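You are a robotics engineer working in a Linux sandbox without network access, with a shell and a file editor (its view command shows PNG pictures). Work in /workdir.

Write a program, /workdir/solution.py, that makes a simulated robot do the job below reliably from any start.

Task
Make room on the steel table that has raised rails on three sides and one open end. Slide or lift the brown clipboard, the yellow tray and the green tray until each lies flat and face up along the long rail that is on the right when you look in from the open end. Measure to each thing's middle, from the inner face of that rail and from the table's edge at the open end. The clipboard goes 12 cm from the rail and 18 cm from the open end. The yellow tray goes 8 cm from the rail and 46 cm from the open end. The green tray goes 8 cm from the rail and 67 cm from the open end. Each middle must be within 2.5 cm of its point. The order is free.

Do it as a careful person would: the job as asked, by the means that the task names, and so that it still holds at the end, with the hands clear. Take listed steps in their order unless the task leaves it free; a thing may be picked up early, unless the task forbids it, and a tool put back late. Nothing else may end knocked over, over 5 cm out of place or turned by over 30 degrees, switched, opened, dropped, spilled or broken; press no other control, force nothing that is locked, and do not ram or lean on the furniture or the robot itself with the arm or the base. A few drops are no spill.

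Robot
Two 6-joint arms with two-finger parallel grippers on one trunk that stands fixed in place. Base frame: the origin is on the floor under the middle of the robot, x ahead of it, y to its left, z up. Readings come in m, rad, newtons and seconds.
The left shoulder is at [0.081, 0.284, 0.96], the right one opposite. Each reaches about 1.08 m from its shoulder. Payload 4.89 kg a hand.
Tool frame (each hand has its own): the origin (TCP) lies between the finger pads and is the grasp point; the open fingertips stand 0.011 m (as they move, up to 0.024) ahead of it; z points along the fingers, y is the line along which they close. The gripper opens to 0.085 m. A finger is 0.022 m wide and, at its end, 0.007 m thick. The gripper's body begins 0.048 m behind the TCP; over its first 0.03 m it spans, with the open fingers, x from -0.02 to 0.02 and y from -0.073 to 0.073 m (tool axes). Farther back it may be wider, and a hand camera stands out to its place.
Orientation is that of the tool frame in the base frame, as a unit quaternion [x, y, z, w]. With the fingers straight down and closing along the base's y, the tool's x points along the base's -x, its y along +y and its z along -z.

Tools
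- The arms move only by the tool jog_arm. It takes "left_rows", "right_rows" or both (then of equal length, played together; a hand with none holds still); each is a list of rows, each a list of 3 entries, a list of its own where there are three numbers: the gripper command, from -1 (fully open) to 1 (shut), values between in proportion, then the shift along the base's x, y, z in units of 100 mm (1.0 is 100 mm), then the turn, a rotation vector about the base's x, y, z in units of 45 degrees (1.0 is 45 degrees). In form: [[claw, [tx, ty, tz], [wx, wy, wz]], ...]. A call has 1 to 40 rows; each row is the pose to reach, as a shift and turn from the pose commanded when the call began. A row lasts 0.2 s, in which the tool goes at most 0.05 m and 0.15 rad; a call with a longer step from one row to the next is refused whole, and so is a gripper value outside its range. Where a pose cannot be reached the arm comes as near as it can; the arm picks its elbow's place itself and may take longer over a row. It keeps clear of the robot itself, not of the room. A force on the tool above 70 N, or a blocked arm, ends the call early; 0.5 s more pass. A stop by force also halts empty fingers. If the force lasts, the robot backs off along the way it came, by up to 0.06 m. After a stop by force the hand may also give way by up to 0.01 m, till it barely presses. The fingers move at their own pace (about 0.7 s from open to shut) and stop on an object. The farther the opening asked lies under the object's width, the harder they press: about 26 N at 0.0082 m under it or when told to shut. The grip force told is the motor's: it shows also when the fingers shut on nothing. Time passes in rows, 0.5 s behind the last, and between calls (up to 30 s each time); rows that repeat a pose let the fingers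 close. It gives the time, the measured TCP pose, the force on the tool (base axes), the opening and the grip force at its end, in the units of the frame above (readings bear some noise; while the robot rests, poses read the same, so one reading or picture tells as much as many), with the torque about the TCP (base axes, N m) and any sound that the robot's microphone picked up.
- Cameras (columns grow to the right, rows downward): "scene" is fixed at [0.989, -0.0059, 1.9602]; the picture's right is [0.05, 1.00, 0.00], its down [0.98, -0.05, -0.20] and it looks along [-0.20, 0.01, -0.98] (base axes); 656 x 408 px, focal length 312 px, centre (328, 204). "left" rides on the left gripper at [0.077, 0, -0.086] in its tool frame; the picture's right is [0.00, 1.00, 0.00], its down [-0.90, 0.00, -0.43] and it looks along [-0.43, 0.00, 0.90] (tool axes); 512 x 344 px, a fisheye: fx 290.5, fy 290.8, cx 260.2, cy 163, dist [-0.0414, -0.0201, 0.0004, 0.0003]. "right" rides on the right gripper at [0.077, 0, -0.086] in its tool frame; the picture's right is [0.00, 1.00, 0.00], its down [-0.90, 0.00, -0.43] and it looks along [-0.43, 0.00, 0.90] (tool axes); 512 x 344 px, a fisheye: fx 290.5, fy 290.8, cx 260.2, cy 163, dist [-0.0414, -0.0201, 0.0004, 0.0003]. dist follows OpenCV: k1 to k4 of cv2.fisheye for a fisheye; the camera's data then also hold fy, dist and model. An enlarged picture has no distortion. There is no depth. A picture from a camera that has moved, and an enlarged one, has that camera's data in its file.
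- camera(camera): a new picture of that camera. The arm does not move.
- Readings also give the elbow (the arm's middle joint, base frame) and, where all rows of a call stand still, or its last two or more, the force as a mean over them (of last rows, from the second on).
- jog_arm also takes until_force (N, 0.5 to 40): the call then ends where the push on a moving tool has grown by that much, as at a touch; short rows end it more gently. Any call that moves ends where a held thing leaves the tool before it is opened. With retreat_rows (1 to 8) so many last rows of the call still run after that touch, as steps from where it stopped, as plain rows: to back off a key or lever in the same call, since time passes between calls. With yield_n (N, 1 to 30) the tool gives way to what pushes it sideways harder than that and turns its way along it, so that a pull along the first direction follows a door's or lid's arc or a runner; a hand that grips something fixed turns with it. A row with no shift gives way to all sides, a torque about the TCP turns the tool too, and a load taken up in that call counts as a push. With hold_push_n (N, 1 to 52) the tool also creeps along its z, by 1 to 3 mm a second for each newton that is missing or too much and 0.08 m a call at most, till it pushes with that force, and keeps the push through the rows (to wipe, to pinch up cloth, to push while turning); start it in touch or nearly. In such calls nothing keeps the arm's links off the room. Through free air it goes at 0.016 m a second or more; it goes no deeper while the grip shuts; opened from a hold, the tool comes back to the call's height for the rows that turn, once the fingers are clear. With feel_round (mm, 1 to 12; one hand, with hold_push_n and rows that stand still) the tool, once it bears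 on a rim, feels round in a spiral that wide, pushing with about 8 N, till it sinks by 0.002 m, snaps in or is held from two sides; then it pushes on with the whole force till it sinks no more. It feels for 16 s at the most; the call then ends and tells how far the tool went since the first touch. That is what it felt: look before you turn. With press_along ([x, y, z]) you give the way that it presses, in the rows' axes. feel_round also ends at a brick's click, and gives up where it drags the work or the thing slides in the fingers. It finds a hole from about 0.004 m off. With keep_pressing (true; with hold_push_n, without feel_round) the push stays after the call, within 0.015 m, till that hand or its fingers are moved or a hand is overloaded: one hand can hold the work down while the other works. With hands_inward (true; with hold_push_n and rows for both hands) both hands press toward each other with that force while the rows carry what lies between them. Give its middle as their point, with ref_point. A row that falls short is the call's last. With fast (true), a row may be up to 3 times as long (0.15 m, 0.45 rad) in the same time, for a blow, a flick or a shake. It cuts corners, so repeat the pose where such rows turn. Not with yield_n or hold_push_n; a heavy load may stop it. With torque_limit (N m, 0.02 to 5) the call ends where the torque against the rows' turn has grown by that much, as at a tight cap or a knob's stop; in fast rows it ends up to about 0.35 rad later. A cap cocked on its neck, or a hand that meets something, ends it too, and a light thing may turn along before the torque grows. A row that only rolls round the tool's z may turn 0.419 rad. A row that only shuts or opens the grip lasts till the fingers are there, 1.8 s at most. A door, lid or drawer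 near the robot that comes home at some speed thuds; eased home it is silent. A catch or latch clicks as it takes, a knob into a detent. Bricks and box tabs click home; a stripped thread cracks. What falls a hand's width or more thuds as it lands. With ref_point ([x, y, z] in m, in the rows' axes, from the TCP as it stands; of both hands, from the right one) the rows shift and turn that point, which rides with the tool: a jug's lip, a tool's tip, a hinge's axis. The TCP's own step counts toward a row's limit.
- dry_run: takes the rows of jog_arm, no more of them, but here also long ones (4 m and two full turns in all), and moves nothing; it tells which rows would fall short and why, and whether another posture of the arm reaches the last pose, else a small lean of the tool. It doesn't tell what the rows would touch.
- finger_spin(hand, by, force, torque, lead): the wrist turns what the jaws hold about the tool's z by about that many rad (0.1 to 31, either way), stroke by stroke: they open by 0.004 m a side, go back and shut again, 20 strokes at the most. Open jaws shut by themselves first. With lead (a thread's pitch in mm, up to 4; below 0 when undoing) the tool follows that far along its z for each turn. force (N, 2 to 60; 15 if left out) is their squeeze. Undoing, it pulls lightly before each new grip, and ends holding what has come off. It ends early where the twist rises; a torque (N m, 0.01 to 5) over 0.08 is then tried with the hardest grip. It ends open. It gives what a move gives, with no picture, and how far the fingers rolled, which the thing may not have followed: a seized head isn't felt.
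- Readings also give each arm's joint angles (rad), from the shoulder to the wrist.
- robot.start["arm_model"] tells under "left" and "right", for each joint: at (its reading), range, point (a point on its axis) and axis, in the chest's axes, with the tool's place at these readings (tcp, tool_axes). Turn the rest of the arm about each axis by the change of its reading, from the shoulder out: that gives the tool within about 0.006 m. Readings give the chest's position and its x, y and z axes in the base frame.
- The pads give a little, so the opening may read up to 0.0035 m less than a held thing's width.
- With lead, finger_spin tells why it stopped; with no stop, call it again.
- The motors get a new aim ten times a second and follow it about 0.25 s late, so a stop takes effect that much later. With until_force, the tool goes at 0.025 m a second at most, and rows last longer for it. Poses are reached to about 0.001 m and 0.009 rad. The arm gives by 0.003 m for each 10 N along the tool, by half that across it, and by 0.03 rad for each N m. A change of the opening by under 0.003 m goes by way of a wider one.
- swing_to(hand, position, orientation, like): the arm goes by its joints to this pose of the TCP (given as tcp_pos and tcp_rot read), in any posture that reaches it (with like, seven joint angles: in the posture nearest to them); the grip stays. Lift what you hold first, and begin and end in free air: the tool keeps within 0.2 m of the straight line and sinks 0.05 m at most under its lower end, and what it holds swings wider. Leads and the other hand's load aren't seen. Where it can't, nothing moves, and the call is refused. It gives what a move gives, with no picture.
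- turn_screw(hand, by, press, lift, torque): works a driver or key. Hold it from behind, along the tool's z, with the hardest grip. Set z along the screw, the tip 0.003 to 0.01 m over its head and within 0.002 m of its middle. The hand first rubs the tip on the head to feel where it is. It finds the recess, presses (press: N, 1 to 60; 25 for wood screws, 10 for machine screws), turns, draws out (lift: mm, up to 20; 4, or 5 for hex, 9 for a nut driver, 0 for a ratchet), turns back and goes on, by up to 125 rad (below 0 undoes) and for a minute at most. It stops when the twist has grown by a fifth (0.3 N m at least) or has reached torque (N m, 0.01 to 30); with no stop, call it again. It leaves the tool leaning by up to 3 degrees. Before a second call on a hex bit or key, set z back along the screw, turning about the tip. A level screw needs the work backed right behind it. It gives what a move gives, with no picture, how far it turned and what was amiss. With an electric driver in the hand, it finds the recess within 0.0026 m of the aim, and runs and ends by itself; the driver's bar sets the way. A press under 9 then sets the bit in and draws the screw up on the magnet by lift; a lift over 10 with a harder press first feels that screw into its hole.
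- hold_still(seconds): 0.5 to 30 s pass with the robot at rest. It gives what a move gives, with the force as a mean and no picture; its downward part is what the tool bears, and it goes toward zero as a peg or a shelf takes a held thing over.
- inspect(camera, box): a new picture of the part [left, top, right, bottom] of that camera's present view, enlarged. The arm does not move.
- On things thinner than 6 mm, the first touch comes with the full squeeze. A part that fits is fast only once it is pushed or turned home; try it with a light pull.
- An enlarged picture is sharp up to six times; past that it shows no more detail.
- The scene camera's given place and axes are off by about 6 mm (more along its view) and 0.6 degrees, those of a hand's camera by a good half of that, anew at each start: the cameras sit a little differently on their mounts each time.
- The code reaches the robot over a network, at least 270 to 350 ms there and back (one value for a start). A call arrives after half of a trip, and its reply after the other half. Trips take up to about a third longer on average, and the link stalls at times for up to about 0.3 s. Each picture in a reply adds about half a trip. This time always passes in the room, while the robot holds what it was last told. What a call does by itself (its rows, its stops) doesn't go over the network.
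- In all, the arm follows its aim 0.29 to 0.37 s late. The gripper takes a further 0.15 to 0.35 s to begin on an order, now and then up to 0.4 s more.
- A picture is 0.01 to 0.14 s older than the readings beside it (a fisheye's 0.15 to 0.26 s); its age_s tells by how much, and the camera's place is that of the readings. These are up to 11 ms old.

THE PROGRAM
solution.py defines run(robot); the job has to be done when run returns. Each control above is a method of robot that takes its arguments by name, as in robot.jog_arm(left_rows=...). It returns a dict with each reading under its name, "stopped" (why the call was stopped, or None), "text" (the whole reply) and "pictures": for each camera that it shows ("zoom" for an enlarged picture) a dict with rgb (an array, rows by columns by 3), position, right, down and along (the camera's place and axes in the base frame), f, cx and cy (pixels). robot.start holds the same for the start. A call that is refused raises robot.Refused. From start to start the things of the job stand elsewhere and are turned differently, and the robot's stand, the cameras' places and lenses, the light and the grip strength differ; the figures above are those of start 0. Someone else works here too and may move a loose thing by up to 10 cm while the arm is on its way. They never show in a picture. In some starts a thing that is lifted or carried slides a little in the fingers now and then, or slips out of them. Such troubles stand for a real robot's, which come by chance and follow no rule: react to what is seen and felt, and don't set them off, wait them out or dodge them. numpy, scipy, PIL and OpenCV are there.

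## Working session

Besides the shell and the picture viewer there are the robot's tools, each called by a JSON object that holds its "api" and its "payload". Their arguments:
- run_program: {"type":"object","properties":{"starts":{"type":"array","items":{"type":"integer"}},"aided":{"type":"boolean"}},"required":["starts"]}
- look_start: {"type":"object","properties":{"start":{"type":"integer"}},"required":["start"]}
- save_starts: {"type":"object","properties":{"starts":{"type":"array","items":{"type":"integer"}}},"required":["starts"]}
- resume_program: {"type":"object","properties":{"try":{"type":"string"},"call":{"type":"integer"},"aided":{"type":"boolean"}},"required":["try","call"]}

Start 0 reads:
time_s: 0.0
left_tcp_pos: [0.6288, 0.3718, 1.0804]
left_tcp_rot: [0.0, 1.0, 0.0, 0.0]
left_ft_force: [1.0, 0.5, 0.5]
left_ft_torque: [-0.01, 0.03, 0.0]
left_gripper_width: 0.0851
left_finger_force: 0.1
left_joint angles: [-0.154, 0.159, 0.0, 1.559, 1.717, 1.571, -0.154]
left_elbow: [0.1264, 0.4214, 1.38]
right_tcp_pos: [0.6496, -0.2361, 1.045]
right_tcp_rot: [0.0, 1.0, 0.0, 0.0]
right_ft_force: [0.1, 0.2, -0.1]
right_ft_torque: [-0.02, 0.01, 0.0]
right_gripper_width: 0.0851
right_finger_force: 0.0
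right_joint angles: [0.084, 0.286, 0.0, 1.492, 1.778, 1.571, 0.084]
right_elbow: [0.178, -0.4021, 1.3648]
chest position: [0.0001, 0.0, 0.96]
chest axes: [[1.0, -0.0002, 0.0], [0.0002, 1.0, 0.0], [0.0, 0.0, 1.0]]
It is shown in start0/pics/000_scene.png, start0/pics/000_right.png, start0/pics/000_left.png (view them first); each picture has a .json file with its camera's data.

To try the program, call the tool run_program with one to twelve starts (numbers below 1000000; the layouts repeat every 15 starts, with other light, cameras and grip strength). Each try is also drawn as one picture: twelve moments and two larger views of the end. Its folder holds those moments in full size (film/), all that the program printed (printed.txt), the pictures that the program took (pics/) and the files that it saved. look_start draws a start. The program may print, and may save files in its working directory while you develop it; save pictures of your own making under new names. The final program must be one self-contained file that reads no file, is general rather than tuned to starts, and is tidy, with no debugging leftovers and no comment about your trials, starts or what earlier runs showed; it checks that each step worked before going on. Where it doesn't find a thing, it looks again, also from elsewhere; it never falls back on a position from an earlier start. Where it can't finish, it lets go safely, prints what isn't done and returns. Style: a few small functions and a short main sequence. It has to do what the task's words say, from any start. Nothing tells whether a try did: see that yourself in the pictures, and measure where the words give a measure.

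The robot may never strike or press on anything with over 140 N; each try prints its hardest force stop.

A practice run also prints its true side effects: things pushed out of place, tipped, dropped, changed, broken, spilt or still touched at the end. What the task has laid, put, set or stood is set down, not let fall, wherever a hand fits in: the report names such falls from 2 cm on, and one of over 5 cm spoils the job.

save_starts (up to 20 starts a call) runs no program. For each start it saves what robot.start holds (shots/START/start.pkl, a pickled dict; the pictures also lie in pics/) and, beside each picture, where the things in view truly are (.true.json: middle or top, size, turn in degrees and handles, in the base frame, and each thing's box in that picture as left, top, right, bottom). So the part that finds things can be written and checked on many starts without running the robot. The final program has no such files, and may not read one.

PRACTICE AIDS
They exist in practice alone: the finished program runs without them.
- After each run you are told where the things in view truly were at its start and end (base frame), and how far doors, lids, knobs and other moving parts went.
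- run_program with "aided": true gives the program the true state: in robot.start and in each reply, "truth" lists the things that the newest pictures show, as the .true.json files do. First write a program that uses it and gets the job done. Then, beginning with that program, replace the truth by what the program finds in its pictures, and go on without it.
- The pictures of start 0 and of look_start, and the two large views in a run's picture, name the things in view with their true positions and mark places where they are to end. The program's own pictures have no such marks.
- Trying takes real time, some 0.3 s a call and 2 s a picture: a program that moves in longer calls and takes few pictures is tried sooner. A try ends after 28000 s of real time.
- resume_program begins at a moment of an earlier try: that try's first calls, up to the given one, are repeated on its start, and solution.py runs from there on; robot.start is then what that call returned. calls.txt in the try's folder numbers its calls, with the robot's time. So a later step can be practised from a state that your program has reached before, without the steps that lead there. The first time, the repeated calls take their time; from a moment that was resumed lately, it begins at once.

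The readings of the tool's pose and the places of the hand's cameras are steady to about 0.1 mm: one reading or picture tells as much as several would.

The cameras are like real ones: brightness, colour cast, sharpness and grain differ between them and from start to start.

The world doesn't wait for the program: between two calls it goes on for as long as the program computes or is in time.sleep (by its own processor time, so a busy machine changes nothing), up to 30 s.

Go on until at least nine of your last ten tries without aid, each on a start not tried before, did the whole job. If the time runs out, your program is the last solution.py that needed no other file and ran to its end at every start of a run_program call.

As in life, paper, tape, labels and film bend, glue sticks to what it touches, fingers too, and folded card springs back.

```bash
cd /workdir; ls -laR . | head -50; cat start0/pics/*.json; nproc; python3 -V; pip list 2>/dev/null
```

```text
.:
total 16
drwxr-xr-x  4 agent agent 4096 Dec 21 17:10 .
drwxr-xr-x 22 root  root  4096 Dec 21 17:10 ..
drwxr-xr-x  2 agent agent 4096 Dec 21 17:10 pics
drwxr-xr-x  3 agent agent 4096 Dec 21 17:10 start0

./pics:
total 8
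drwxr-xr-x 2 agent agent 4096 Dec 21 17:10 .
drwxr-xr-x 4 agent agent 4096 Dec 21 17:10 ..

./start0:
total 12
drwxr-xr-x 3 agent agent 4096 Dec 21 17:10 .
drwxr-xr-x 4 agent agent 4096 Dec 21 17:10 ..
drwxr-xr-x 2 agent agent 4096 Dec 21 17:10 pics

./start0/pics:
total 788
drwxr-xr-x 2 agent agent   4096 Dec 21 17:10 .
drwxr-xr-x 3 agent agent   4096 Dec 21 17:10 ..
-rw-r--r-- 1 agent agent    272 Jan  1  1970 000_left.json
-rw-r--r-- 1 agent agent 224099 Jan  1  1970 000_left.png
-rw-r--r-- 1 agent agent    274 Jan  1  1970 000_right.json
-rw-r--r-- 1 agent agent 206734 Jan  1  1970 000_right.png
-rw-r--r-- 1 agent agent    195 Jan  1  1970 000_scene.json
-rw-r--r-- 1 agent agent 351778 Jan  1  1970 000_scene.png
{"position": [0.5523, 0.3712, 1.1665], "right": [0.001, 1.0, 0.0001], "down": [0.9025, -0.0009, 0.4308], "along": [0.4308, -0.0004, -0.9025], "f": 290.5, "cx": 260.2, "cy": 163.0, "fy": 290.8, "dist": [-0.0414, -0.0201, 0.0004, 0.0003], "model": "fisheye", "age_s": 0.226}{"position": [0.5742, -0.2357, 1.1308], "right": [0.0013, 1.0, 0.0001], "down": [0.9028, -0.0012, 0.4302], "along": [0.4302, -0.0004, -0.9028], "f": 290.5, "cx": 260.2, "cy": 163.0, "fy": 290.8, "dist": [-0.0414, -0.0201, 0.0004, 0.0003], "model": "fisheye", "age_s": 0.177}{"position": [0.989, -0.0059, 1.9602], "right": [0.047, 0.9989, 0.0], "down": [0.979, -0.0461, -0.1984], "along": [-0.1982, 0.0093, -0.9801], "f": 311.8, "cx": 328.0, "cy": 204.0, "age_s": 0.095}2
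Python 3.13.15
```

View /workdir/start0/pics/000_scene.png

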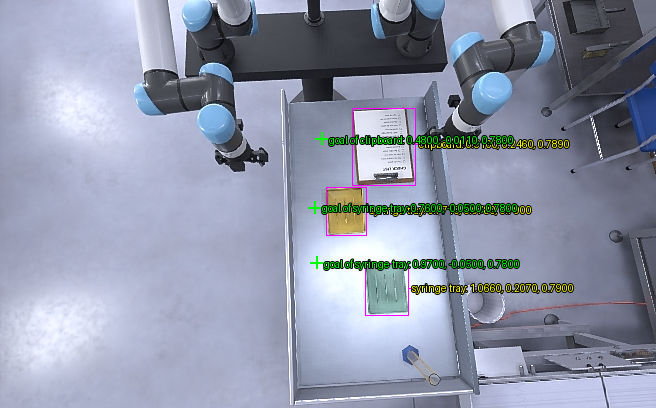

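View /workdir/start0/pics/000_right.png

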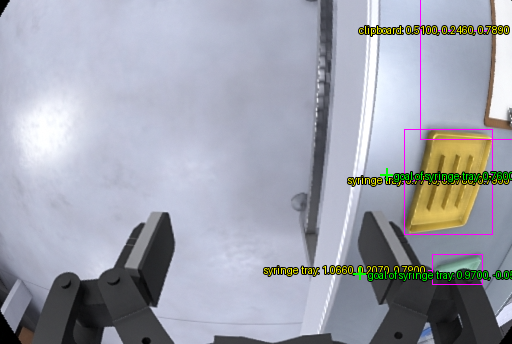

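View /workdir/start0/pics/000_left.png

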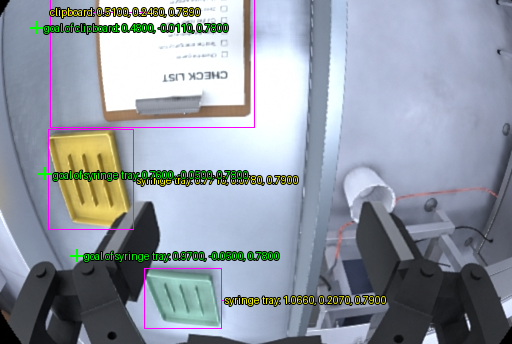

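{"api": "save_starts", "payload": {"starts": [0,1,2,3,4,5,6,7,8,9,10,11,12,13,14,15,16,17,18,19]}}

```text
shots/0: start.pkl, pics/000_scene.true.json, pics/000_right.true.json, pics/000_left.true.json
shots/1: start.pkl, pics/000_scene.true.json, pics/000_right.true.json, pics/000_left.true.json
shots/2: start.pkl, pics/000_scene.true.json, pics/000_right.true.json, pics/000_left.true.json
shots/3: start.pkl, pics/000_scene.true.json, pics/000_right.true.json, pics/000_left.true.json
shots/4: start.pkl, pics/000_scene.true.json, pics/000_right.true.json, pics/000_left.true.json
shots/5: start.pkl, pics/000_scene.true.json, pics/000_right.true.json, pics/000_left.true.json
shots/6: start.pkl, pics/000_scene.true.json, pics/000_right.true.json, pics/000_left.true.json
shots/7: start.pkl, pics/000_scene.true.json, pics/000_right.true.json, pics/000_left.true.json
shots/8: start.pkl, pics/000_scene.true.json, pics/000_right.true.json, pics/000_left.true.json
shots/9: start.pkl, pics/000_scene.true.json, pics/000_right.true.json, pics/000_left.true.json
shots/10: start.pkl, pics/000_scene.true.json, pics/000_right.true.json, pics/000_left.true.json
shots/11: start.pkl, pics/000_scene.true.json, pics/000_right.true.json, pics/000_left.true.json
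shots/12: start.pkl, pics/000_scene.true.json, pics/000_right.true.json, pics/000_left.true.json
shots/13: start.pkl, pics/000_scene.true.json, pics/000_right.true.json, pics/000_left.true.json
shots/14: start.pkl, pics/000_scene.true.json, pics/000_right.true.json, pics/000_left.true.json
shots/15: start.pkl, pics/000_scene.true.json, pics/000_right.true.json, pics/000_left.true.json
shots/16: start.pkl, pics/000_scene.true.json, pics/000_right.true.json, pics/000_left.true.json
shots/17: start.pkl, pics/000_scene.true.json, pics/000_right.true.json, pics/000_left.true.json
shots/18: start.pkl, pics/000_scene.true.json, pics/000_right.true.json, pics/000_left.true.json
shots/19: start.pkl, pics/000_scene.true.json, pics/000_right.true.json, pics/000_left.true.json
```

```bash
cd /workdir; ls -R shots | head -40; ls pics | head; cat shots/0/pics/*scene*true.json; python3 -c "
import numpy, scipy, cv2, PIL; print(numpy.__version__, scipy.__version__, cv2.__version__, PIL.__version__)"
```

```text
shots:
0
1
10
11
12
13
14
15
16
17
18
19
2
3
4
5
6
7
8
9

shots/0:
pics
start.pkl

shots/0/pics:
000_left.json
000_left.png
000_left.true.json
000_right.json
000_right.png
000_right.true.json
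000_scene.json
000_scene.png
000_scene.true.json

shots/1:
pics
start.pkl
{"time_s": 0.0, "things": [{"name": "clipboard", "centre": [0.51, 0.246, 0.789], "size": [0.228, 0.32, 0.018], "yaw": -90.0, "tilt": 0, "foot_top_z": [0.78, 0.798], "box": [352, 108, 415, 185]}, {"name": "collecting table", "top": [0.83, 0.155, 0.78], "size": [0.52, 1.0], "yaw": -90.0}, {"name": "syringe tray", "centre": [0.771, 0.078, 0.79], "size": [0.142, 0.176, 0.02], "yaw": -90.0, "tilt": 0, "foot_top_z": [0.78, 0.8], "box": [326, 187, 366, 235]}, {"name": "syringe tray", "centre": [1.066, 0.207, 0.79], "size": [0.142, 0.176, 0.02], "yaw": -90.0, "tilt": 0, "foot_top_z": [0.78, 0.8], "box": [365, 263, 408, 315]}]}2.3.5 1.16.1 4.12.0 12.3.0
```

```bash
cd /workdir; cat > show.py <<'E'
import pickle, json, numpy as np, cv2
for s in range(20):
    st=pickle.load(open(f'shots/{s}/start.pkl','rb'))
    t=json.load(open(f'shots/{s}/pics/000_scene.true.json'))
    print(s, np.round(st['pictures']['scene']['position'],3), st['left_tcp_pos'], st['right_tcp_pos'], st['chest position'])
    for th in t['things']: print('    ',{k:v for k,v in th.items() if k not in('box',)})
st=pickle.load(open(f'shots/0/start.pkl','rb'))
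for k,v in st.items():
    if k!='pictures': print(k,repr(v))
print({k:(v if k!='rgb' else v.shape) for k,v in st['pictures']['left'].items()})
ims=[pickle.load(open(f'shots/{s}/start.pkl','rb'))['pictures']['scene']['rgb'] for s in range(20)]
for j in range(0,20,6):
    g=ims[j:j+6]
    while len(g)<6: g.append(np.zeros_like(ims[0]))
    cv2.imwrite(f'pics/m{j}.png',np.vstack([np.hstack(g[i:i+2]) for i in (0,2,4)])[:,:,::-1])
E
python3 show.py
```

```text
0 [ 0.989 -0.006  1.96 ] [0.6288, 0.3718, 1.0804] [0.6496, -0.2361, 1.045] [0.0001, 0.0, 0.96]
     {'name': 'clipboard', 'centre': [0.51, 0.246, 0.789], 'size': [0.228, 0.32, 0.018], 'yaw': -90.0, 'tilt': 0, 'foot_top_z': [0.78, 0.798]}
     {'name': 'collecting table', 'top': [0.83, 0.155, 0.78], 'size': [0.52, 1.0], 'yaw': -90.0}
     {'name': 'syringe tray', 'centre': [0.771, 0.078, 0.79], 'size': [0.142, 0.176, 0.02], 'yaw': -90.0, 'tilt': 0, 'foot_top_z': [0.78, 0.8]}
     {'name': 'syringe tray', 'centre': [1.066, 0.207, 0.79], 'size': [0.142, 0.176, 0.02], 'yaw': -90.0, 'tilt': 0, 'foot_top_z': [0.78, 0.8]}
1 [0.872 0.142 1.997] [0.5765, 0.2991, 1.0419] [0.5397, -0.1515, 1.035] [0.0002, 0.0, 0.9601]
     {'name': 'clipboard', 'centre': [0.597, 0.279, 0.789], 'size': [0.228, 0.32, 0.018], 'yaw': -90.0, 'tilt': 0, 'foot_top_z': [0.78, 0.798]}
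     {'name': 'collecting table', 'top': [0.83, 0.155, 0.78], 'size': [0.52, 1.0], 'yaw': -90.0}
     {'name': 'syringe tray', 'centre': [0.796, 0.023, 0.79], 'size': [0.142, 0.176, 0.02], 'yaw': -90.0, 'tilt': 0, 'foot_top_z': [0.78, 0.8]}
     {'name': 'syringe tray', 'centre': [1.025, 0.189, 0.79], 'size': [0.142, 0.176, 0.02], 'yaw': -90.0, 'tilt': 0, 'foot_top_z': [0.78, 0.8]}
2 [ 1.017 -0.087  1.957] [0.6833, 0.398, 1.0253] [0.6151, -0.2366, 1.0346] [-0.0, -0.0001, 0.96]
     {'name': 'clipboard', 'centre': [0.382, 0.168, 0.789], 'size': [0.228, 0.32, 0.018], 'yaw': -90.0, 'tilt': 0, 'foot_top_z': [0.78, 0.798]}
     {'name': 'collecting table', 'top': [0.78, 0.105, 0.78], 'size': [0.52, 1.0], 'yaw': -90.0}
     {'name': 'syringe tray', 'centre': [0.72, 0.089, 0.79], 'size': [0.142, 0.176, 0.02], 'yaw': -90.0, 'tilt': 0, 'foot_top_z': [0.78, 0.8]}
     {'name': 'syringe tray', 'centre': [0.91, 0.306, 0.79], 'size': [0.142, 0.176, 0.02], 'yaw': -90.0, 'tilt': 0, 'foot_top_z': [0.78, 0.8]}
3 [ 0.698 -0.311  1.942] [0.5388, 0.1548, 0.991] [0.6738, -0.3606, 1.068] [-0.0, -0.0001, 0.9601]
     {'name': 'clipboard', 'centre': [0.452, 0.144, 0.789], 'size': [0.228, 0.32, 0.018], 'yaw': -90.0, 'tilt': 0, 'foot_top_z': [0.78, 0.798]}
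     {'name': 'collecting table', 'top': [0.78, 0.055, 0.78], 'size': [0.52, 1.0], 'yaw': -90.0}
     {'name': 'syringe tray', 'centre': [0.782, -0.021, 0.79], 'size': [0.142, 0.176, 0.02], 'yaw': -90.0, 'tilt': 0, 'foot_top_z': [0.78, 0.8]}
     {'name': 'syringe tray', 'centre': [1.042, 0.042, 0.79], 'size': [0.142, 0.176, 0.02], 'yaw': -90.0, 'tilt': 0, 'foot_top_z': [0.78, 0.8]}
4 [ 0.728 -0.144  1.992] [0.6128, 0.1707, 0.977] [0.6098, -0.2811, 1.0217] [0.0, -0.0001, 0.96]
     {'name': 'clipboard', 'centre': [0.341, 0.048, 0.789], 'size': [0.228, 0.32, 0.018], 'yaw': -90.0, 'tilt': 0, 'foot_top_z': [0.78, 0.798]}
     {'name': 'collecting table', 'top': [0.73, 0.055, 0.78], 'size': [0.52, 1.0], 'yaw': -90.0}
     {'name': 'syringe tray', 'centre': [0.689, 0.012, 0.79], 'size': [0.142, 0.176, 0.02], 'yaw': -90.0, 'tilt': 0, 'foot_top_z': [0.78, 0.8]}
     {'name': 'syringe tray', 'centre': [0.777, 0.179, 0.79], 'size': [0.142, 0.176, 0.02], 'yaw': -90.0, 'tilt': 0, 'foot_top_z': [0.78, 0.8]}
5 [ 0.841 -0.098  1.966] [0.5954, 0.3305, 1.0406] [0.6049, -0.2233, 0.9806] [0.0002, -0.0001, 0.9601]
     {'name': 'clipboard', 'centre': [0.47, 0.324, 0.789], 'size': [0.228, 0.32, 0.018], 'yaw': -90.0, 'tilt': 0, 'foot_top_z': [0.78, 0.798]}
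     {'name': 'collecting table', 'top': [0.83, 0.155, 0.78], 'size': [0.52, 1.0], 'yaw': -90.0}
     {'name': 'syringe tray', 'centre': [0.754, 0.091, 0.79], 'size': [0.142, 0.176, 0.02], 'yaw': -90.0, 'tilt': 0, 'foot_top_z': [0.78, 0.8]}
     {'name': 'syringe tray', 'centre': [0.901, 0.283, 0.79], 'size': [0.142, 0.176, 0.02], 'yaw': -90.0, 'tilt': 0, 'foot_top_z': [0.78, 0.8]}
6 [ 0.962 -0.238  1.945] [0.5962, 0.1833, 1.068] [0.6622, -0.2113, 0.9769] [0.0001, -0.0, 0.9601]
     {'name': 'clipboard', 'centre': [0.43, 0.225, 0.789], 'size': [0.228, 0.32, 0.018], 'yaw': -90.0, 'tilt': 0, 'foot_top_z': [0.78, 0.798]}
     {'name': 'collecting table', 'top': [0.78, 0.055, 0.78], 'size': [0.52, 1.0], 'yaw': -90.0}
     {'name': 'syringe tray', 'centre': [0.742, -0.002, 0.79], 'size': [0.142, 0.176, 0.02], 'yaw': -90.0, 'tilt': 0, 'foot_top_z': [0.78, 0.8]}
     {'name': 'syringe tray', 'centre': [1.005, 0.172, 0.79], 'size': [0.142, 0.176, 0.02], 'yaw': -90.0, 'tilt': 0, 'foot_top_z': [0.78, 0.8]}
7 [1.07  0.147 1.917] [0.673, 0.38, 1.053] [0.5248, -0.1974, 1.0447] [0.0001, -0.0, 0.96]
     {'name': 'clipboard', 'centre': [0.418, 0.167, 0.789], 'size': [0.228, 0.32, 0.018], 'yaw': -90.0, 'tilt': 0, 'foot_top_z': [0.78, 0.798]}
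     {'name': 'collecting table', 'top': [0.73, 0.155, 0.78], 'size': [0.52, 1.0], 'yaw': -90.0}
     {'name': 'syringe tray', 'centre': [0.68, 0.037, 0.79], 'size': [0.142, 0.176, 0.02], 'yaw': -90.0, 'tilt': 0, 'foot_top_z': [0.78, 0.8]}
     {'name': 'syringe tray', 'centre': [0.957, 0.16, 0.79], 'size': [0.142, 0.176, 0.02], 'yaw': -90.0, 'tilt': 0, 'foot_top_z': [0.78, 0.8]}
8 [ 0.488 -0.174  1.954] [0.5494, 0.3219, 1.0556] [0.6273, -0.2033, 1.0562] [-0.0001, 0.0001, 0.9599]
     {'name': 'clipboard', 'centre': [0.391, 0.159, 0.789], 'size': [0.228, 0.32, 0.018], 'yaw': -90.0, 'tilt': 0, 'foot_top_z': [0.78, 0.798]}
     {'name': 'collecting table', 'top': [0.78, 0.105, 0.78], 'size': [0.52, 1.0], 'yaw': -90.0}
     {'name': 'syringe tray', 'centre': [0.72, -0.022, 0.79], 'size': [0.142, 0.176, 0.02], 'yaw': -90.0, 'tilt': 0, 'foot_top_z': [0.78, 0.8]}
     {'name': 'syringe tray', 'centre': [0.948, 0.231, 0.79], 'size': [0.142, 0.176, 0.02], 'yaw': -90.0, 'tilt': 0, 'foot_top_z': [0.78, 0.8]}
9 [ 0.318 -0.081  1.922] [0.6096, 0.2511, 0.9791] [0.6324, -0.2274, 1.0237] [0.0001, 0.0001, 0.9599]
     {'name': 'clipboard', 'centre': [0.394, 0.162, 0.789], 'size': [0.228, 0.32, 0.018], 'yaw': -90.0, 'tilt': 0, 'foot_top_z': [0.78, 0.798]}
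     {'name': 'collecting table', 'top': [0.73, 0.105, 0.78], 'size': [0.52, 1.0], 'yaw': -90.0}
     {'name': 'syringe tray', 'centre': [0.665, 0.031, 0.79], 'size': [0.142, 0.176, 0.02], 'yaw': -90.0, 'tilt': 0, 'foot_top_z': [0.78, 0.8]}
     {'name': 'syringe tray', 'centre': [1.0, 0.075, 0.79], 'size': [0.142, 0.176, 0.02], 'yaw': -90.0, 'tilt': 0, 'foot_top_z': [0.78, 0.8]}
10 [0.471 0.228 1.949] [0.621, 0.2186, 0.9809] [0.5712, -0.2787, 0.9991] [-0.0001, -0.0, 0.96]
     {'name': 'clipboard', 'centre': [0.363, 0.198, 0.789], 'size': [0.228, 0.32, 0.018], 'yaw': -90.0, 'tilt': 0, 'foot_top_z': [0.78, 0.798]}
     {'name': 'collecting table', 'top': [0.73, 0.105, 0.78], 'size': [0.52, 1.0], 'yaw': -90.0}
     {'name': 'syringe tray', 'centre': [0.681, 0.005, 0.79], 'size': [0.142, 0.176, 0.02], 'yaw': -90.0, 'tilt': 0, 'foot_top_z': [0.78, 0.8]}
     {'name': 'syringe tray', 'centre': [0.883, 0.198, 0.79], 'size': [0.142, 0.176, 0.02], 'yaw': -90.0, 'tilt': 0, 'foot_top_z': [0.78, 0.8]}
11 [ 0.914 -0.09   1.976] [0.5874, 0.2736, 1.0696] [0.5371, -0.1605, 1.0754] [0.0001, 0.0001, 0.9599]
     {'name': 'clipboard', 'centre': [0.589, 0.244, 0.789], 'size': [0.228, 0.32, 0.018], 'yaw': -90.0, 'tilt': 0, 'foot_top_z': [0.78, 0.798]}
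     {'name': 'collecting table', 'top': [0.78, 0.105, 0.78], 'size': [0.52, 1.0], 'yaw': -90.0}
     {'name': 'syringe tray', 'centre': [0.744, 0.013, 0.79], 'size': [0.142, 0.176, 0.02], 'yaw': -90.0, 'tilt': 0, 'foot_top_z': [0.78, 0.8]}
     {'name': 'syringe tray', 'centre': [0.981, 0.077, 0.79], 'size': [0.142, 0.176, 0.02], 'yaw': -90.0, 'tilt': 0, 'foot_top_z': [0.78, 0.8]}
12 [0.53  0.283 1.96 ] [0.6119, 0.2842, 1.0272] [0.5343, -0.2668, 1.054] [-0.0001, 0.0, 0.9599]
     {'name': 'clipboard', 'centre': [0.385, 0.056, 0.789], 'size': [0.228, 0.32, 0.018], 'yaw': -90.0, 'tilt': 0, 'foot_top_z': [0.78, 0.798]}
     {'name': 'collecting table', 'top': [0.78, 0.105, 0.78], 'size': [0.52, 1.0], 'yaw': -90.0}
     {'name': 'syringe tray', 'centre': [0.734, -0.018, 0.79], 'size': [0.142, 0.176, 0.02], 'yaw': -90.0, 'tilt': 0, 'foot_top_z': [0.78, 0.8]}
     {'name': 'syringe tray', 'centre': [0.874, 0.15, 0.79], 'size': [0.142, 0.176, 0.02], 'yaw': -90.0, 'tilt': 0, 'foot_top_z': [0.78, 0.8]}
13 [ 1.12  -0.142  1.909] [0.5314, 0.1783, 1.0659] [0.5625, -0.3376, 1.076] [-0.0002, 0.0, 0.96]
     {'name': 'clipboard', 'centre': [0.567, -0.058, 0.789], 'size': [0.228, 0.32, 0.018], 'yaw': -90.0, 'tilt': 0, 'foot_top_z': [0.78, 0.798]}
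     {'name': 'collecting table', 'top': [0.83, 0.105, 0.78], 'size': [0.52, 1.0], 'yaw': -90.0}
     {'name': 'syringe tray', 'centre': [0.833, -0.006, 0.79], 'size': [0.142, 0.176, 0.02], 'yaw': -90.0, 'tilt': 0, 'foot_top_z': [0.78, 0.8]}
     {'name': 'syringe tray', 'centre': [1.022, 0.113, 0.79], 'size': [0.142, 0.176, 0.02], 'yaw': -90.0, 'tilt': 0, 'foot_top_z': [0.78, 0.8]}
14 [0.627 0.154 2.005] [0.6947, 0.3748, 1.0658] [0.5311, -0.1794, 0.9999] [0.0, -0.0, 0.96]
     {'name': 'clipboard', 'centre': [0.365, 0.062, 0.789], 'size': [0.228, 0.32, 0.018], 'yaw': -90.0, 'tilt': 0, 'foot_top_z': [0.78, 0.798]}
     {'name': 'collecting table', 'top': [0.73, 0.105, 0.78], 'size': [0.52, 1.0], 'yaw': -90.0}
     {'name': 'syringe tray', 'centre': [0.704, 0.013, 0.79], 'size': [0.142, 0.176, 0.02], 'yaw': -90.0, 'tilt': 0, 'foot_top_z': [0.78, 0.8]}
     {'name': 'syringe tray', 'centre': [0.813, 0.27, 0.79], 'size': [0.142, 0.176, 0.02], 'yaw': -90.0, 'tilt': 0, 'foot_top_z': [0.78, 0.8]}
15 [0.529 0.162 1.974] [0.5777, 0.347, 1.0418] [0.5448, -0.1316, 1.0477] [-0.0001, 0.0002, 0.96]
     {'name': 'clipboard', 'centre': [0.51, 0.246, 0.789], 'size': [0.228, 0.32, 0.018], 'yaw': -90.0, 'tilt': 0, 'foot_top_z': [0.78, 0.798]}
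     {'name': 'collecting table', 'top': [0.83, 0.155, 0.78], 'size': [0.52, 1.0], 'yaw': -90.0}
     {'name': 'syringe tray', 'centre': [0.771, 0.078, 0.79], 'size': [0.142, 0.176, 0.02], 'yaw': -90.0, 'tilt': 0, 'foot_top_z': [0.78, 0.8]}
     {'name': 'syringe tray', 'centre': [1.066, 0.207, 0.79], 'size': [0.142, 0.176, 0.02], 'yaw': -90.0, 'tilt': 0, 'foot_top_z': [0.78, 0.8]}
16 [ 0.634 -0.012  1.965] [0.5366, 0.2907, 1.0532] [0.6825, -0.2838, 1.0649] [0.0001, -0.0, 0.9602]
     {'name': 'clipboard', 'centre': [0.597, 0.279, 0.789], 'size': [0.228, 0.32, 0.018], 'yaw': -90.0, 'tilt': 0, 'foot_top_z': [0.78, 0.798]}
     {'name': 'collecting table', 'top': [0.83, 0.155, 0.78], 'size': [0.52, 1.0], 'yaw': -90.0}
     {'name': 'syringe tray', 'centre': [0.796, 0.023, 0.79], 'size': [0.142, 0.176, 0.02], 'yaw': -90.0, 'tilt': 0, 'foot_top_z': [0.78, 0.8]}
     {'name': 'syringe tray', 'centre': [1.025, 0.189, 0.79], 'size': [0.142, 0.176, 0.02], 'yaw': -90.0, 'tilt': 0, 'foot_top_z': [0.78, 0.8]}
17 [ 0.503 -0.176  1.96 ] [0.649, 0.3001, 0.9946] [0.5744, -0.2216, 1.0771] [-0.0, 0.0, 0.96]
     {'name': 'clipboard', 'centre': [0.382, 0.168, 0.789], 'size': [0.228, 0.32, 0.018], 'yaw': -90.0, 'tilt': 0, 'foot_top_z': [0.78, 0.798]}
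     {'name': 'collecting table', 'top': [0.78, 0.105, 0.78], 'size': [0.52, 1.0], 'yaw': -90.0}
     {'name': 'syringe tray', 'centre': [0.72, 0.089, 0.79], 'size': [0.142, 0.176, 0.02], 'yaw': -90.0, 'tilt': 0, 'foot_top_z': [0.78, 0.8]}
     {'name': 'syringe tray', 'centre': [0.91, 0.306, 0.79], 'size': [0.142, 0.176, 0.02], 'yaw': -90.0, 'tilt': 0, 'foot_top_z': [0.78, 0.8]}
18 [ 0.918 -0.321  1.922] [0.5383, 0.1563, 1.019] [0.6521, -0.3565, 1.0489] [0.0, -0.0001, 0.96]
     {'name': 'clipboard', 'centre': [0.452, 0.144, 0.789], 'size': [0.228, 0.32, 0.018], 'yaw': -90.0, 'tilt': 0, 'foot_top_z': [0.78, 0.798]}
     {'name': 'collecting table', 'top': [0.78, 0.055, 0.78], 'size': [0.52, 1.0], 'yaw': -90.0}
     {'name': 'syringe tray', 'centre': [0.782, -0.021, 0.79], 'size': [0.142, 0.176, 0.02], 'yaw': -90.0, 'tilt': 0, 'foot_top_z': [0.78, 0.8]}
     {'name': 'syringe tray', 'centre': [1.042, 0.042, 0.79], 'size': [0.142, 0.176, 0.02], 'yaw': -90.0, 'tilt': 0, 'foot_top_z': [0.78, 0.8]}
19 [ 0.483 -0.062  1.995] [0.6109, 0.2726, 1.0261] [0.6113, -0.2251, 1.0189] [0.0001, 0.0001, 0.9599]
     {'name': 'clipboard', 'centre': [0.341, 0.048, 0.789], 'size': [0.228, 0.32, 0.018], 'yaw': -90.0, 'tilt': 0, 'foot_top_z': [0.78, 0.798]}
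     {'name': 'collecting table', 'top': [0.73, 0.055, 0.78], 'size': [0.52, 1.0], 'yaw': -90.0}
     {'name': 'syringe tray', 'centre': [0.689, 0.012, 0.79], 'size': [0.142, 0.176, 0.02], 'yaw': -90.0, 'tilt': 0, 'foot_top_z': [0.78, 0.8]}
     {'name': 'syringe tray', 'centre': [0.777, 0.179, 0.79], 'size': [0.142, 0.176, 0.02], 'yaw': -90.0, 'tilt': 0, 'foot_top_z': [0.78, 0.8]}
stopped None
text 'time_s: 0.0\nleft_tcp_pos: [0.6288, 0.3718, 1.0804]\nleft_tcp_rot: [0.0, 1.0, 0.0, 0.0]\nleft_ft_force: [1.0, 0.5, 0.5]\nleft_ft_torque: [-0.01, 0.03, 0.0]\nleft_gripper_width: 0.0851\nleft_finger_force: 0.1\nleft_joint angles: [-0.154, 0.159, 0.0, 1.559, 1.717, 1.571, -0.154]\nleft_elbow: [0.1264, 0.4214, 1.38]\nright_tcp_pos: [0.6496, -0.2361, 1.045]\nright_tcp_rot: [0.0, 1.0, 0.0, 0.0]\nright_ft_force: [0.1, 0.2, -0.1]\nright_ft_torque: [-0.02, 0.01, 0.0]\nright_gripper_width: 0.0851\nright_finger_force: 0.0\nright_joint angles: [0.084, 0.286, 0.0, 1.492, 1.778, 1.571, 0.084]\nright_elbow: [0.178, -0.4021, 1.3648]\nchest position: [0.0001, 0.0, 0.96]\nchest axes: [[1.0, -0.0002, 0.0], [0.0002, 1.0, 0.0], [0.0, 0.0, 1.0]]'
time_s 0.0
left_tcp_pos [0.6288, 0.3718, 1.0804]
left_tcp_rot [0.0, 1.0, 0.0, 0.0]
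left_ft_force [1.0, 0.5, 0.5]
left_ft_torque [-0.01, 0.03, 0.0]
left_gripper_width 0.0851
left_finger_force 0.1
left_joint angles [-0.154, 0.159, 0.0, 1.559, 1.717, 1.571, -0.154]
left_elbow [0.1264, 0.4214, 1.38]
right_tcp_pos [0.6496, -0.2361, 1.045]
right_tcp_rot [0.0, 1.0, 0.0, 0.0]
right_ft_force [0.1, 0.2, -0.1]
right_ft_torque [-0.02, 0.01, 0.0]
right_gripper_width 0.0851
right_finger_force 0.0
right_joint angles [0.084, 0.286, 0.0, 1.492, 1.778, 1.571, 0.084]
right_elbow [0.178, -0.4021, 1.3648]
chest position [0.0001, 0.0, 0.96]
chest axes [[1.0, -0.0002, 0.0], [0.0002, 1.0, 0.0], [0.0, 0.0, 1.0]]
arm_model {'left': {'at': [-0.15289, 0.15813, 0.0, 1.5591, 1.71758, 1.57045, -0.15289], 'range': [[-2.96706, 2.96706], [-1.65806, 1.95477], [0.0, 0.0], [0.03491, 2.86234], [-1.15192, 4.76475], [-2.96706, 2.96706], [-3.05433, 3.05433]], 'point': [[0.06, 0.42, 0.0], [0.081, 0.2836, 0.0], [0.081, 0.2836, 0.0], [0.1272, 0.4233, 0.4197], [0.5105, 0.4823, 0.3625], [0.5299, 0.3568, 0.3625], [0.6287, 0.372, 0.2625]], 'axis': [[0.0, 0.0, -1.0], [-0.1523, 0.9883, 0.0], [0.0, 0.0, 0.0], [-0.1523, 0.9883, 0.0], [0.1523, -0.9883, 0.0], [0.9883, 0.1523, 0.0002], [-0.0003, 0.0003, 1.0]], 'slides': [False, False, False, False, False, False, False], 'tcp': [0.6288, 0.372, 0.1205], 'tool_axes': [[-1.0, 0.0, -0.0003], [0.0, 1.0, -0.0003], [0.0003, -0.0003, -1.0]]}, 'right': {'at': [0.08412, 0.28571, 0.0, 1.49261, 1.77832, 1.5708, 0.0843], 'range': [[-2.96706, 2.96706], [-1.65806, 1.95477], [0.0, 0.0], [0.03491, 2.86234], [-1.15192, 4.76475], [-2.96706, 2.96706], [-3.05433, 3.05433]], 'point': [[0.06, -0.42, 0.0], [0.0484, -0.2825, 0.0], [0.0484, -0.2825, 0.0], [0.1788, -0.403, 0.4078], [0.561, -0.3707, 0.327], [0.5503, -0.2442, 0.327], [0.65, -0.2358, 0.227]], 'axis': [[0.0, 0.0, 1.0], [-0.084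, 0.9965, 0.0], [0.0, 0.0, 0.0], [-0.084, 0.9965, 0.0], [0.084, -0.9965, 0.0], [-0.9965, -0.084, 0.0], [0.0, -0.0001, -1.0]], 'slides': [False, False, False, False, False, False, False], 'tcp': [0.65, -0.2358, 0.085], 'tool_axes': [[-1.0, 0.0002, 0.0], [0.0002, 1.0, -0.0001], [0.0, -0.0001, -1.0]]}}
{'position': array([0.5523, 0.3712, 1.1665]), 'right': array([1.e-03, 1.e+00, 1.e-04]), 'down': array([ 9.025e-01, -9.000e-04,  4.308e-01]), 'along': array([ 4.308e-01, -4.000e-04, -9.025e-01]), 'f': 290.5, 'cx': 260.2, 'cy': 163.0, 'fy': 290.8, 'dist': array([-0.0414, -0.0201,  0.0004,  0.0003]), 'model': 'fisheye', 'age_s': 0.226, 'rgb': (344, 512, 3)}
```

View /workdir/pics/m0.png

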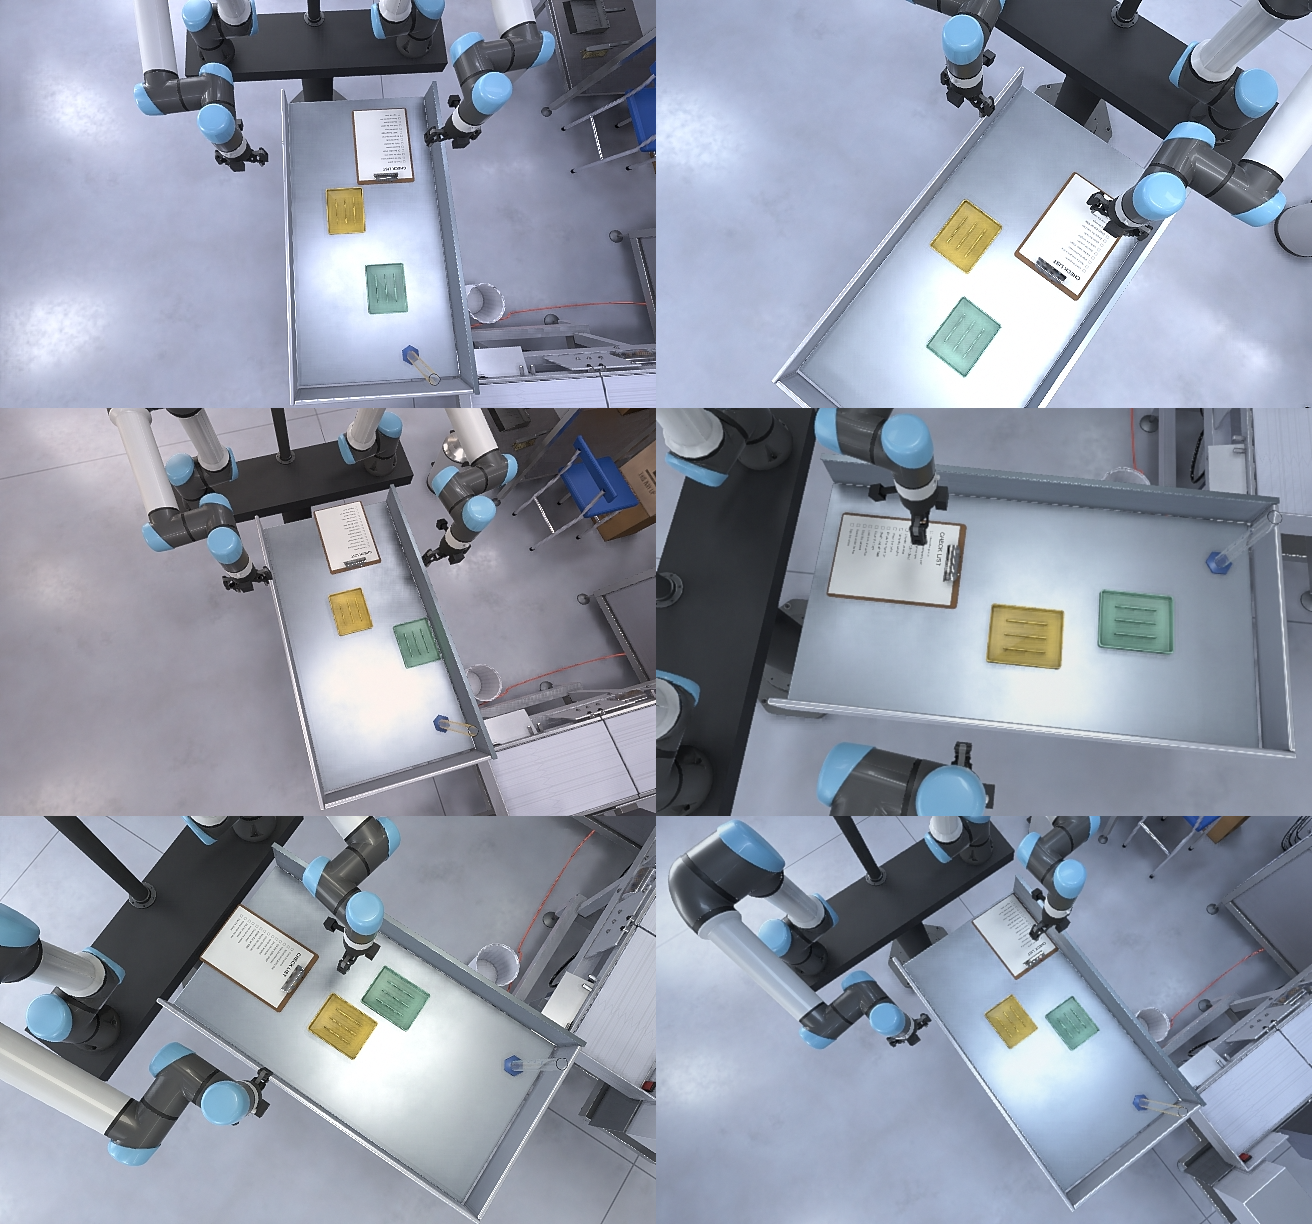

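View /workdir/pics/m6.png

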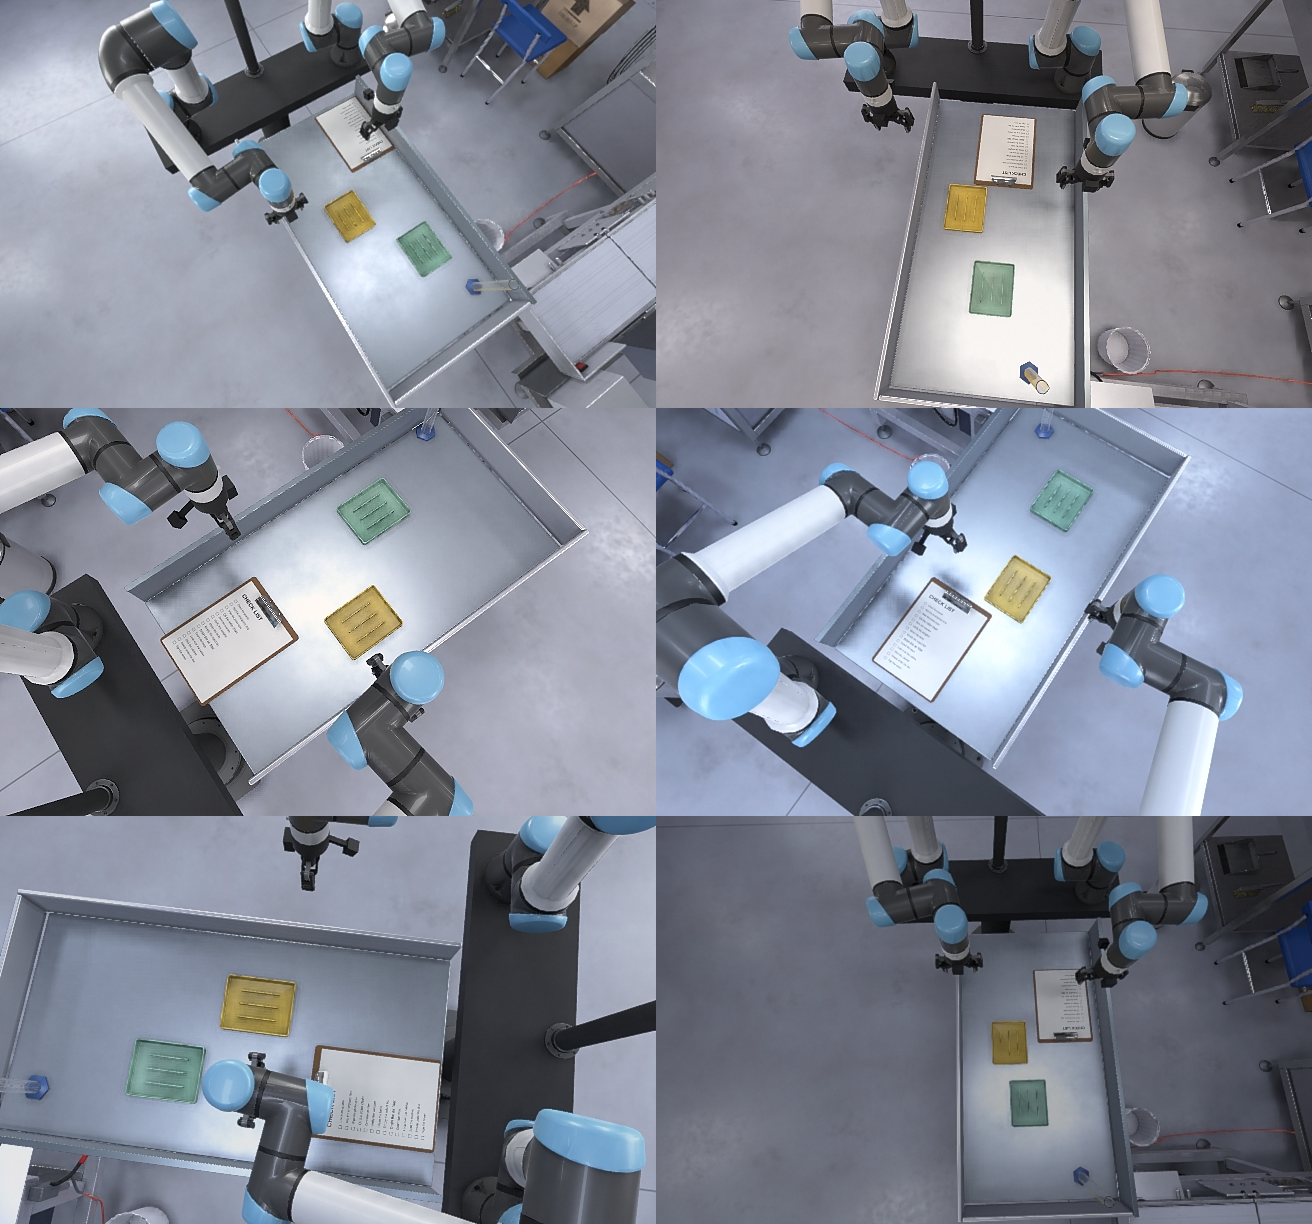

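View /workdir/pics/m12.png

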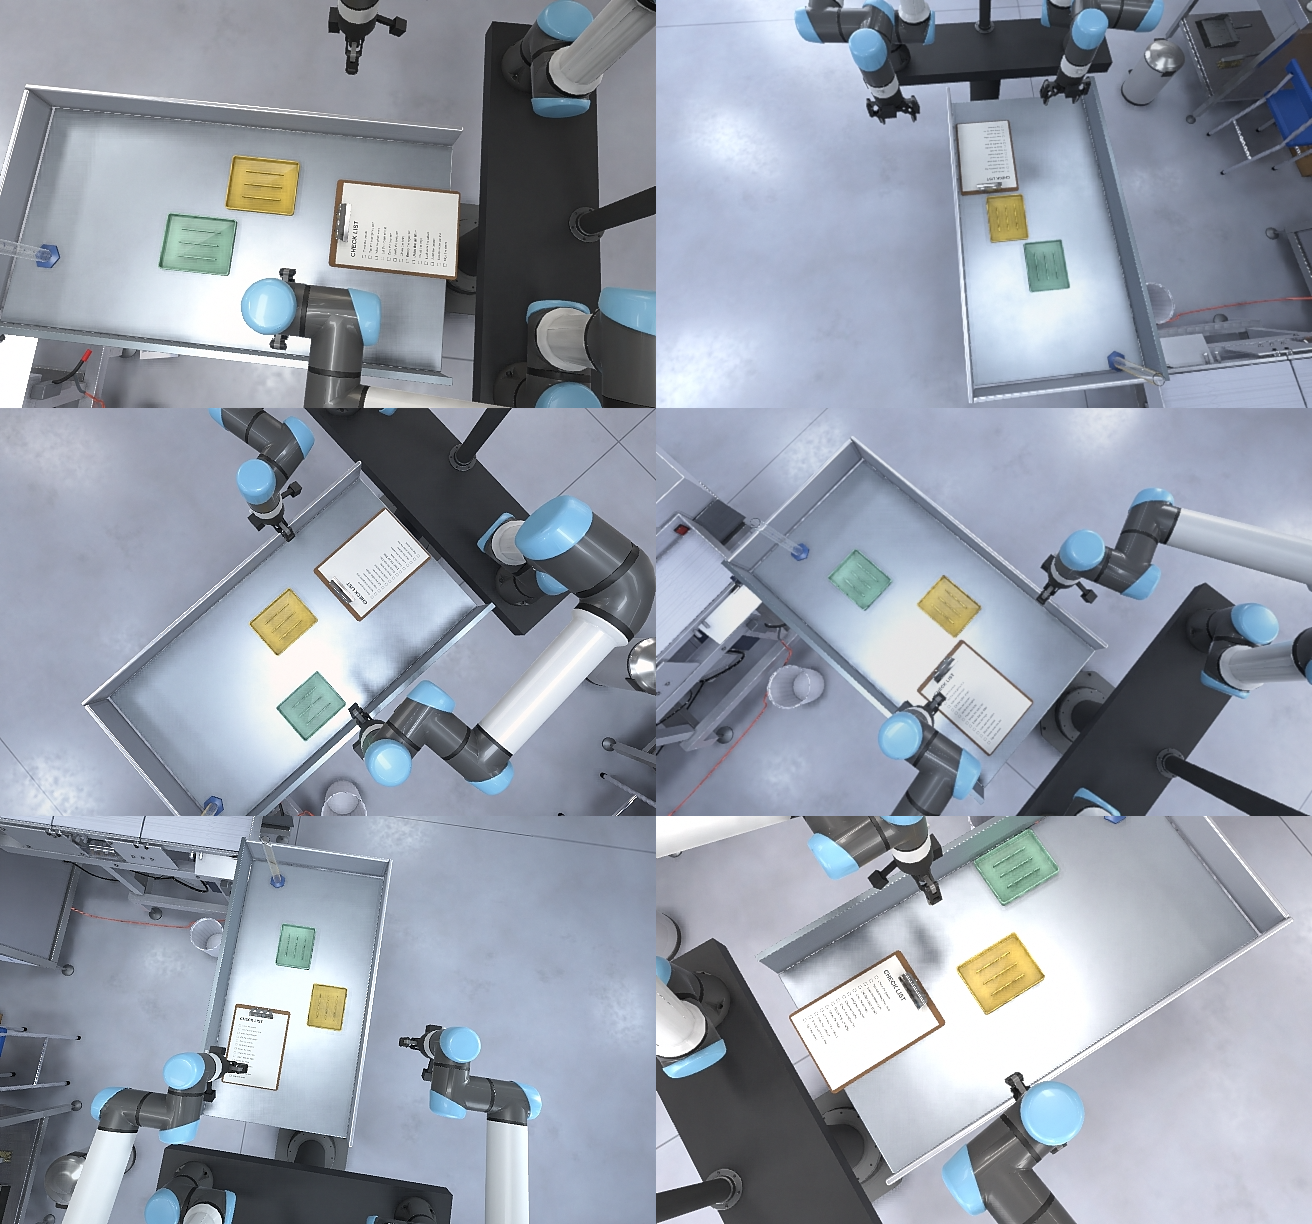

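```bash
cd /workdir; cat > solution.py <<'E'
import numpy as np, cv2, pickle
from scipy.spatial.transform import Rotation as R
def run(robot):
    st=robot.start
    print(dir(robot))
    r=robot.inspect(camera='scene', box=[340,100,430,190])
    print(r['text']); print({k:(v if k!='rgb' else v.shape) for k,v in r['pictures']['zoom'].items()})
    r=robot.inspect(camera='scene', box=[300,175,390,245])
    r=robot.inspect(camera='scene', box=[270,70,460,170])
    r=robot.inspect(camera='left', box=[100,60,260,140])
    print(r['text']); print({k:(v if k!='rgb' else v.shape) for k,v in r['pictures']['zoom'].items()})
    r=robot.inspect(camera='left', box=[30,110,160,240])
    rows=[[-1,[-0.1*i/6*10*0.5,-1.2*i/6,-1.5*i/6],[0,0,0]] for i in range(1,7)]
    r=robot.jog_arm(left_rows=rows)
    print(r['text']); print(r.keys(), r['pictures'].keys())
    r=robot.camera(camera='left')
    r=robot.inspect(camera='left', box=[150,60,370,230])
E
```

```text
(no output)
```

{"api": "run_program", "payload": {"starts": [0], "aided": true}}

```text
start 0: the program ran to its end; ended at 6 s after 8 calls; force stops 0; side effects: none; picture: runs/002_start0/film.png
truly, at the start (base frame, m): clipboard middle [0.51, 0.246, 0.789], turned -90.0 degrees; collecting table top [0.83, 0.155, 0.78], turned -90.0 degrees; syringe tray middle [0.771, 0.078, 0.79], turned -90.0 degrees; syringe tray middle [1.066, 0.207, 0.79], turned -90.0 degrees
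truly, at the end (base frame, m): clipboard middle [0.51, 0.246, 0.789], turned -90.0 degrees; collecting table top [0.83, 0.155, 0.78], turned -90.0 degrees; syringe tray middle [0.771, 0.078, 0.79], turned -90.0 degrees; syringe tray middle [1.066, 0.207, 0.79], turned -90.0 degrees
['Refused', '__class__', '__delattr__', '__dict__', '__dir__', '__doc__', '__eq__', '__firstlineno__', '__format__', '__ge__', '__getattr__', '__getattribute__', '__getstate__', '__gt__', '__hash__', '__init__', '__init_subclass__', '__le__', '__lt__', '__module__', '__ne__', '__new__', '__reduce__', '__reduce_ex__', '__repr__', '__setattr__', '__sizeof__', '__static_attributes__', '__str__', '__subclasshook__', '__weakref__', '_answer', '_n', 'start']
4.53 times; it has an f, cx and cy of its own
{'position': array([ 0.989 , -0.0059,  1.9602]), 'right': array([0.047 , 0.9989, 0.    ]), 'down': array([ 0.979 , -0.0461, -0.1984]), 'along': array([-0.1982,  0.0093, -0.9801]), 'f': 1413.7, 'cx': 69.6, 'cy': 471.5, 'age_s': 0.068, 'rgb': (408, 656, 3)}
2.64 times; it has an f, cx and cy of its own
{'position': array([0.5522, 0.3713, 1.1665]), 'right': array([ 8.e-04,  1.e+00, -0.e+00]), 'down': array([ 9.025e-01, -7.000e-04,  4.308e-01]), 'along': array([ 4.308e-01, -3.000e-04, -9.025e-01]), 'f': 767.8, 'cx': 512.1, 'cy': 450.8, 'age_s': 0.246, 'rgb': (512, 512, 3)}
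time_s: 4.9
left_tcp_pos: [0.5779, 0.2513, 0.9301]
left_tcp_rot: [0.0, 1.0, 0.001, 0.0]
left_ft_force: [-0.5, 0.0, -0.3]
left_ft_torque: [0.03, -0.01, 0.01]
left_gripper_width: 0.0851
left_finger_force: 0.0
left_joint angles: [0.066, 0.22, 0.0, 1.895, 2.114, 1.573, 0.066]
left_elbow: [0.1548, 0.4077, 1.3737]
right_tcp_pos: [0.6496, -0.2361, 1.045]
right_tcp_rot: [0.0, 1.0, 0.0, 0.0]
right_ft_force: [0.4, -0.6, 0.2]
right_ft_torque: [-0.01, -0.02, 0.0]
right_gripper_width: 0.0851
right_finger_force: 0.1
right_joint angles: [0.084, 0.286, 0.0, 1.492, 1.778, 1.571, 0.084]
right_elbow: [0.178, -0.4021, 1.3648]
left joints allow a turn about the tool's z of: [2.967, -2.967]
chest position: [-0.0, 0.0, 0.96]
chest axes: [[1.0, 0.0, 0.0001], [0.0, 1.0, 0.0], [-0.0001, 0.0, 1.0]]
dict_keys(['stopped', 'text', 'time_s', 'left_tcp_pos', 'left_tcp_rot', 'left_ft_force', 'left_ft_torque', 'left_gripper_width', 'left_finger_force', 'left_joint angles', 'left_elbow', 'right_tcp_pos', 'right_tcp_rot', 'right_ft_force', 'right_ft_torque', 'right_gripper_width', 'right_finger_force', 'right_joint angles', 'right_elbow', "left joints allow a turn about the tool's z of", 'chest position', 'chest axes', 'truth', 'pictures']) dict_keys([])
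```

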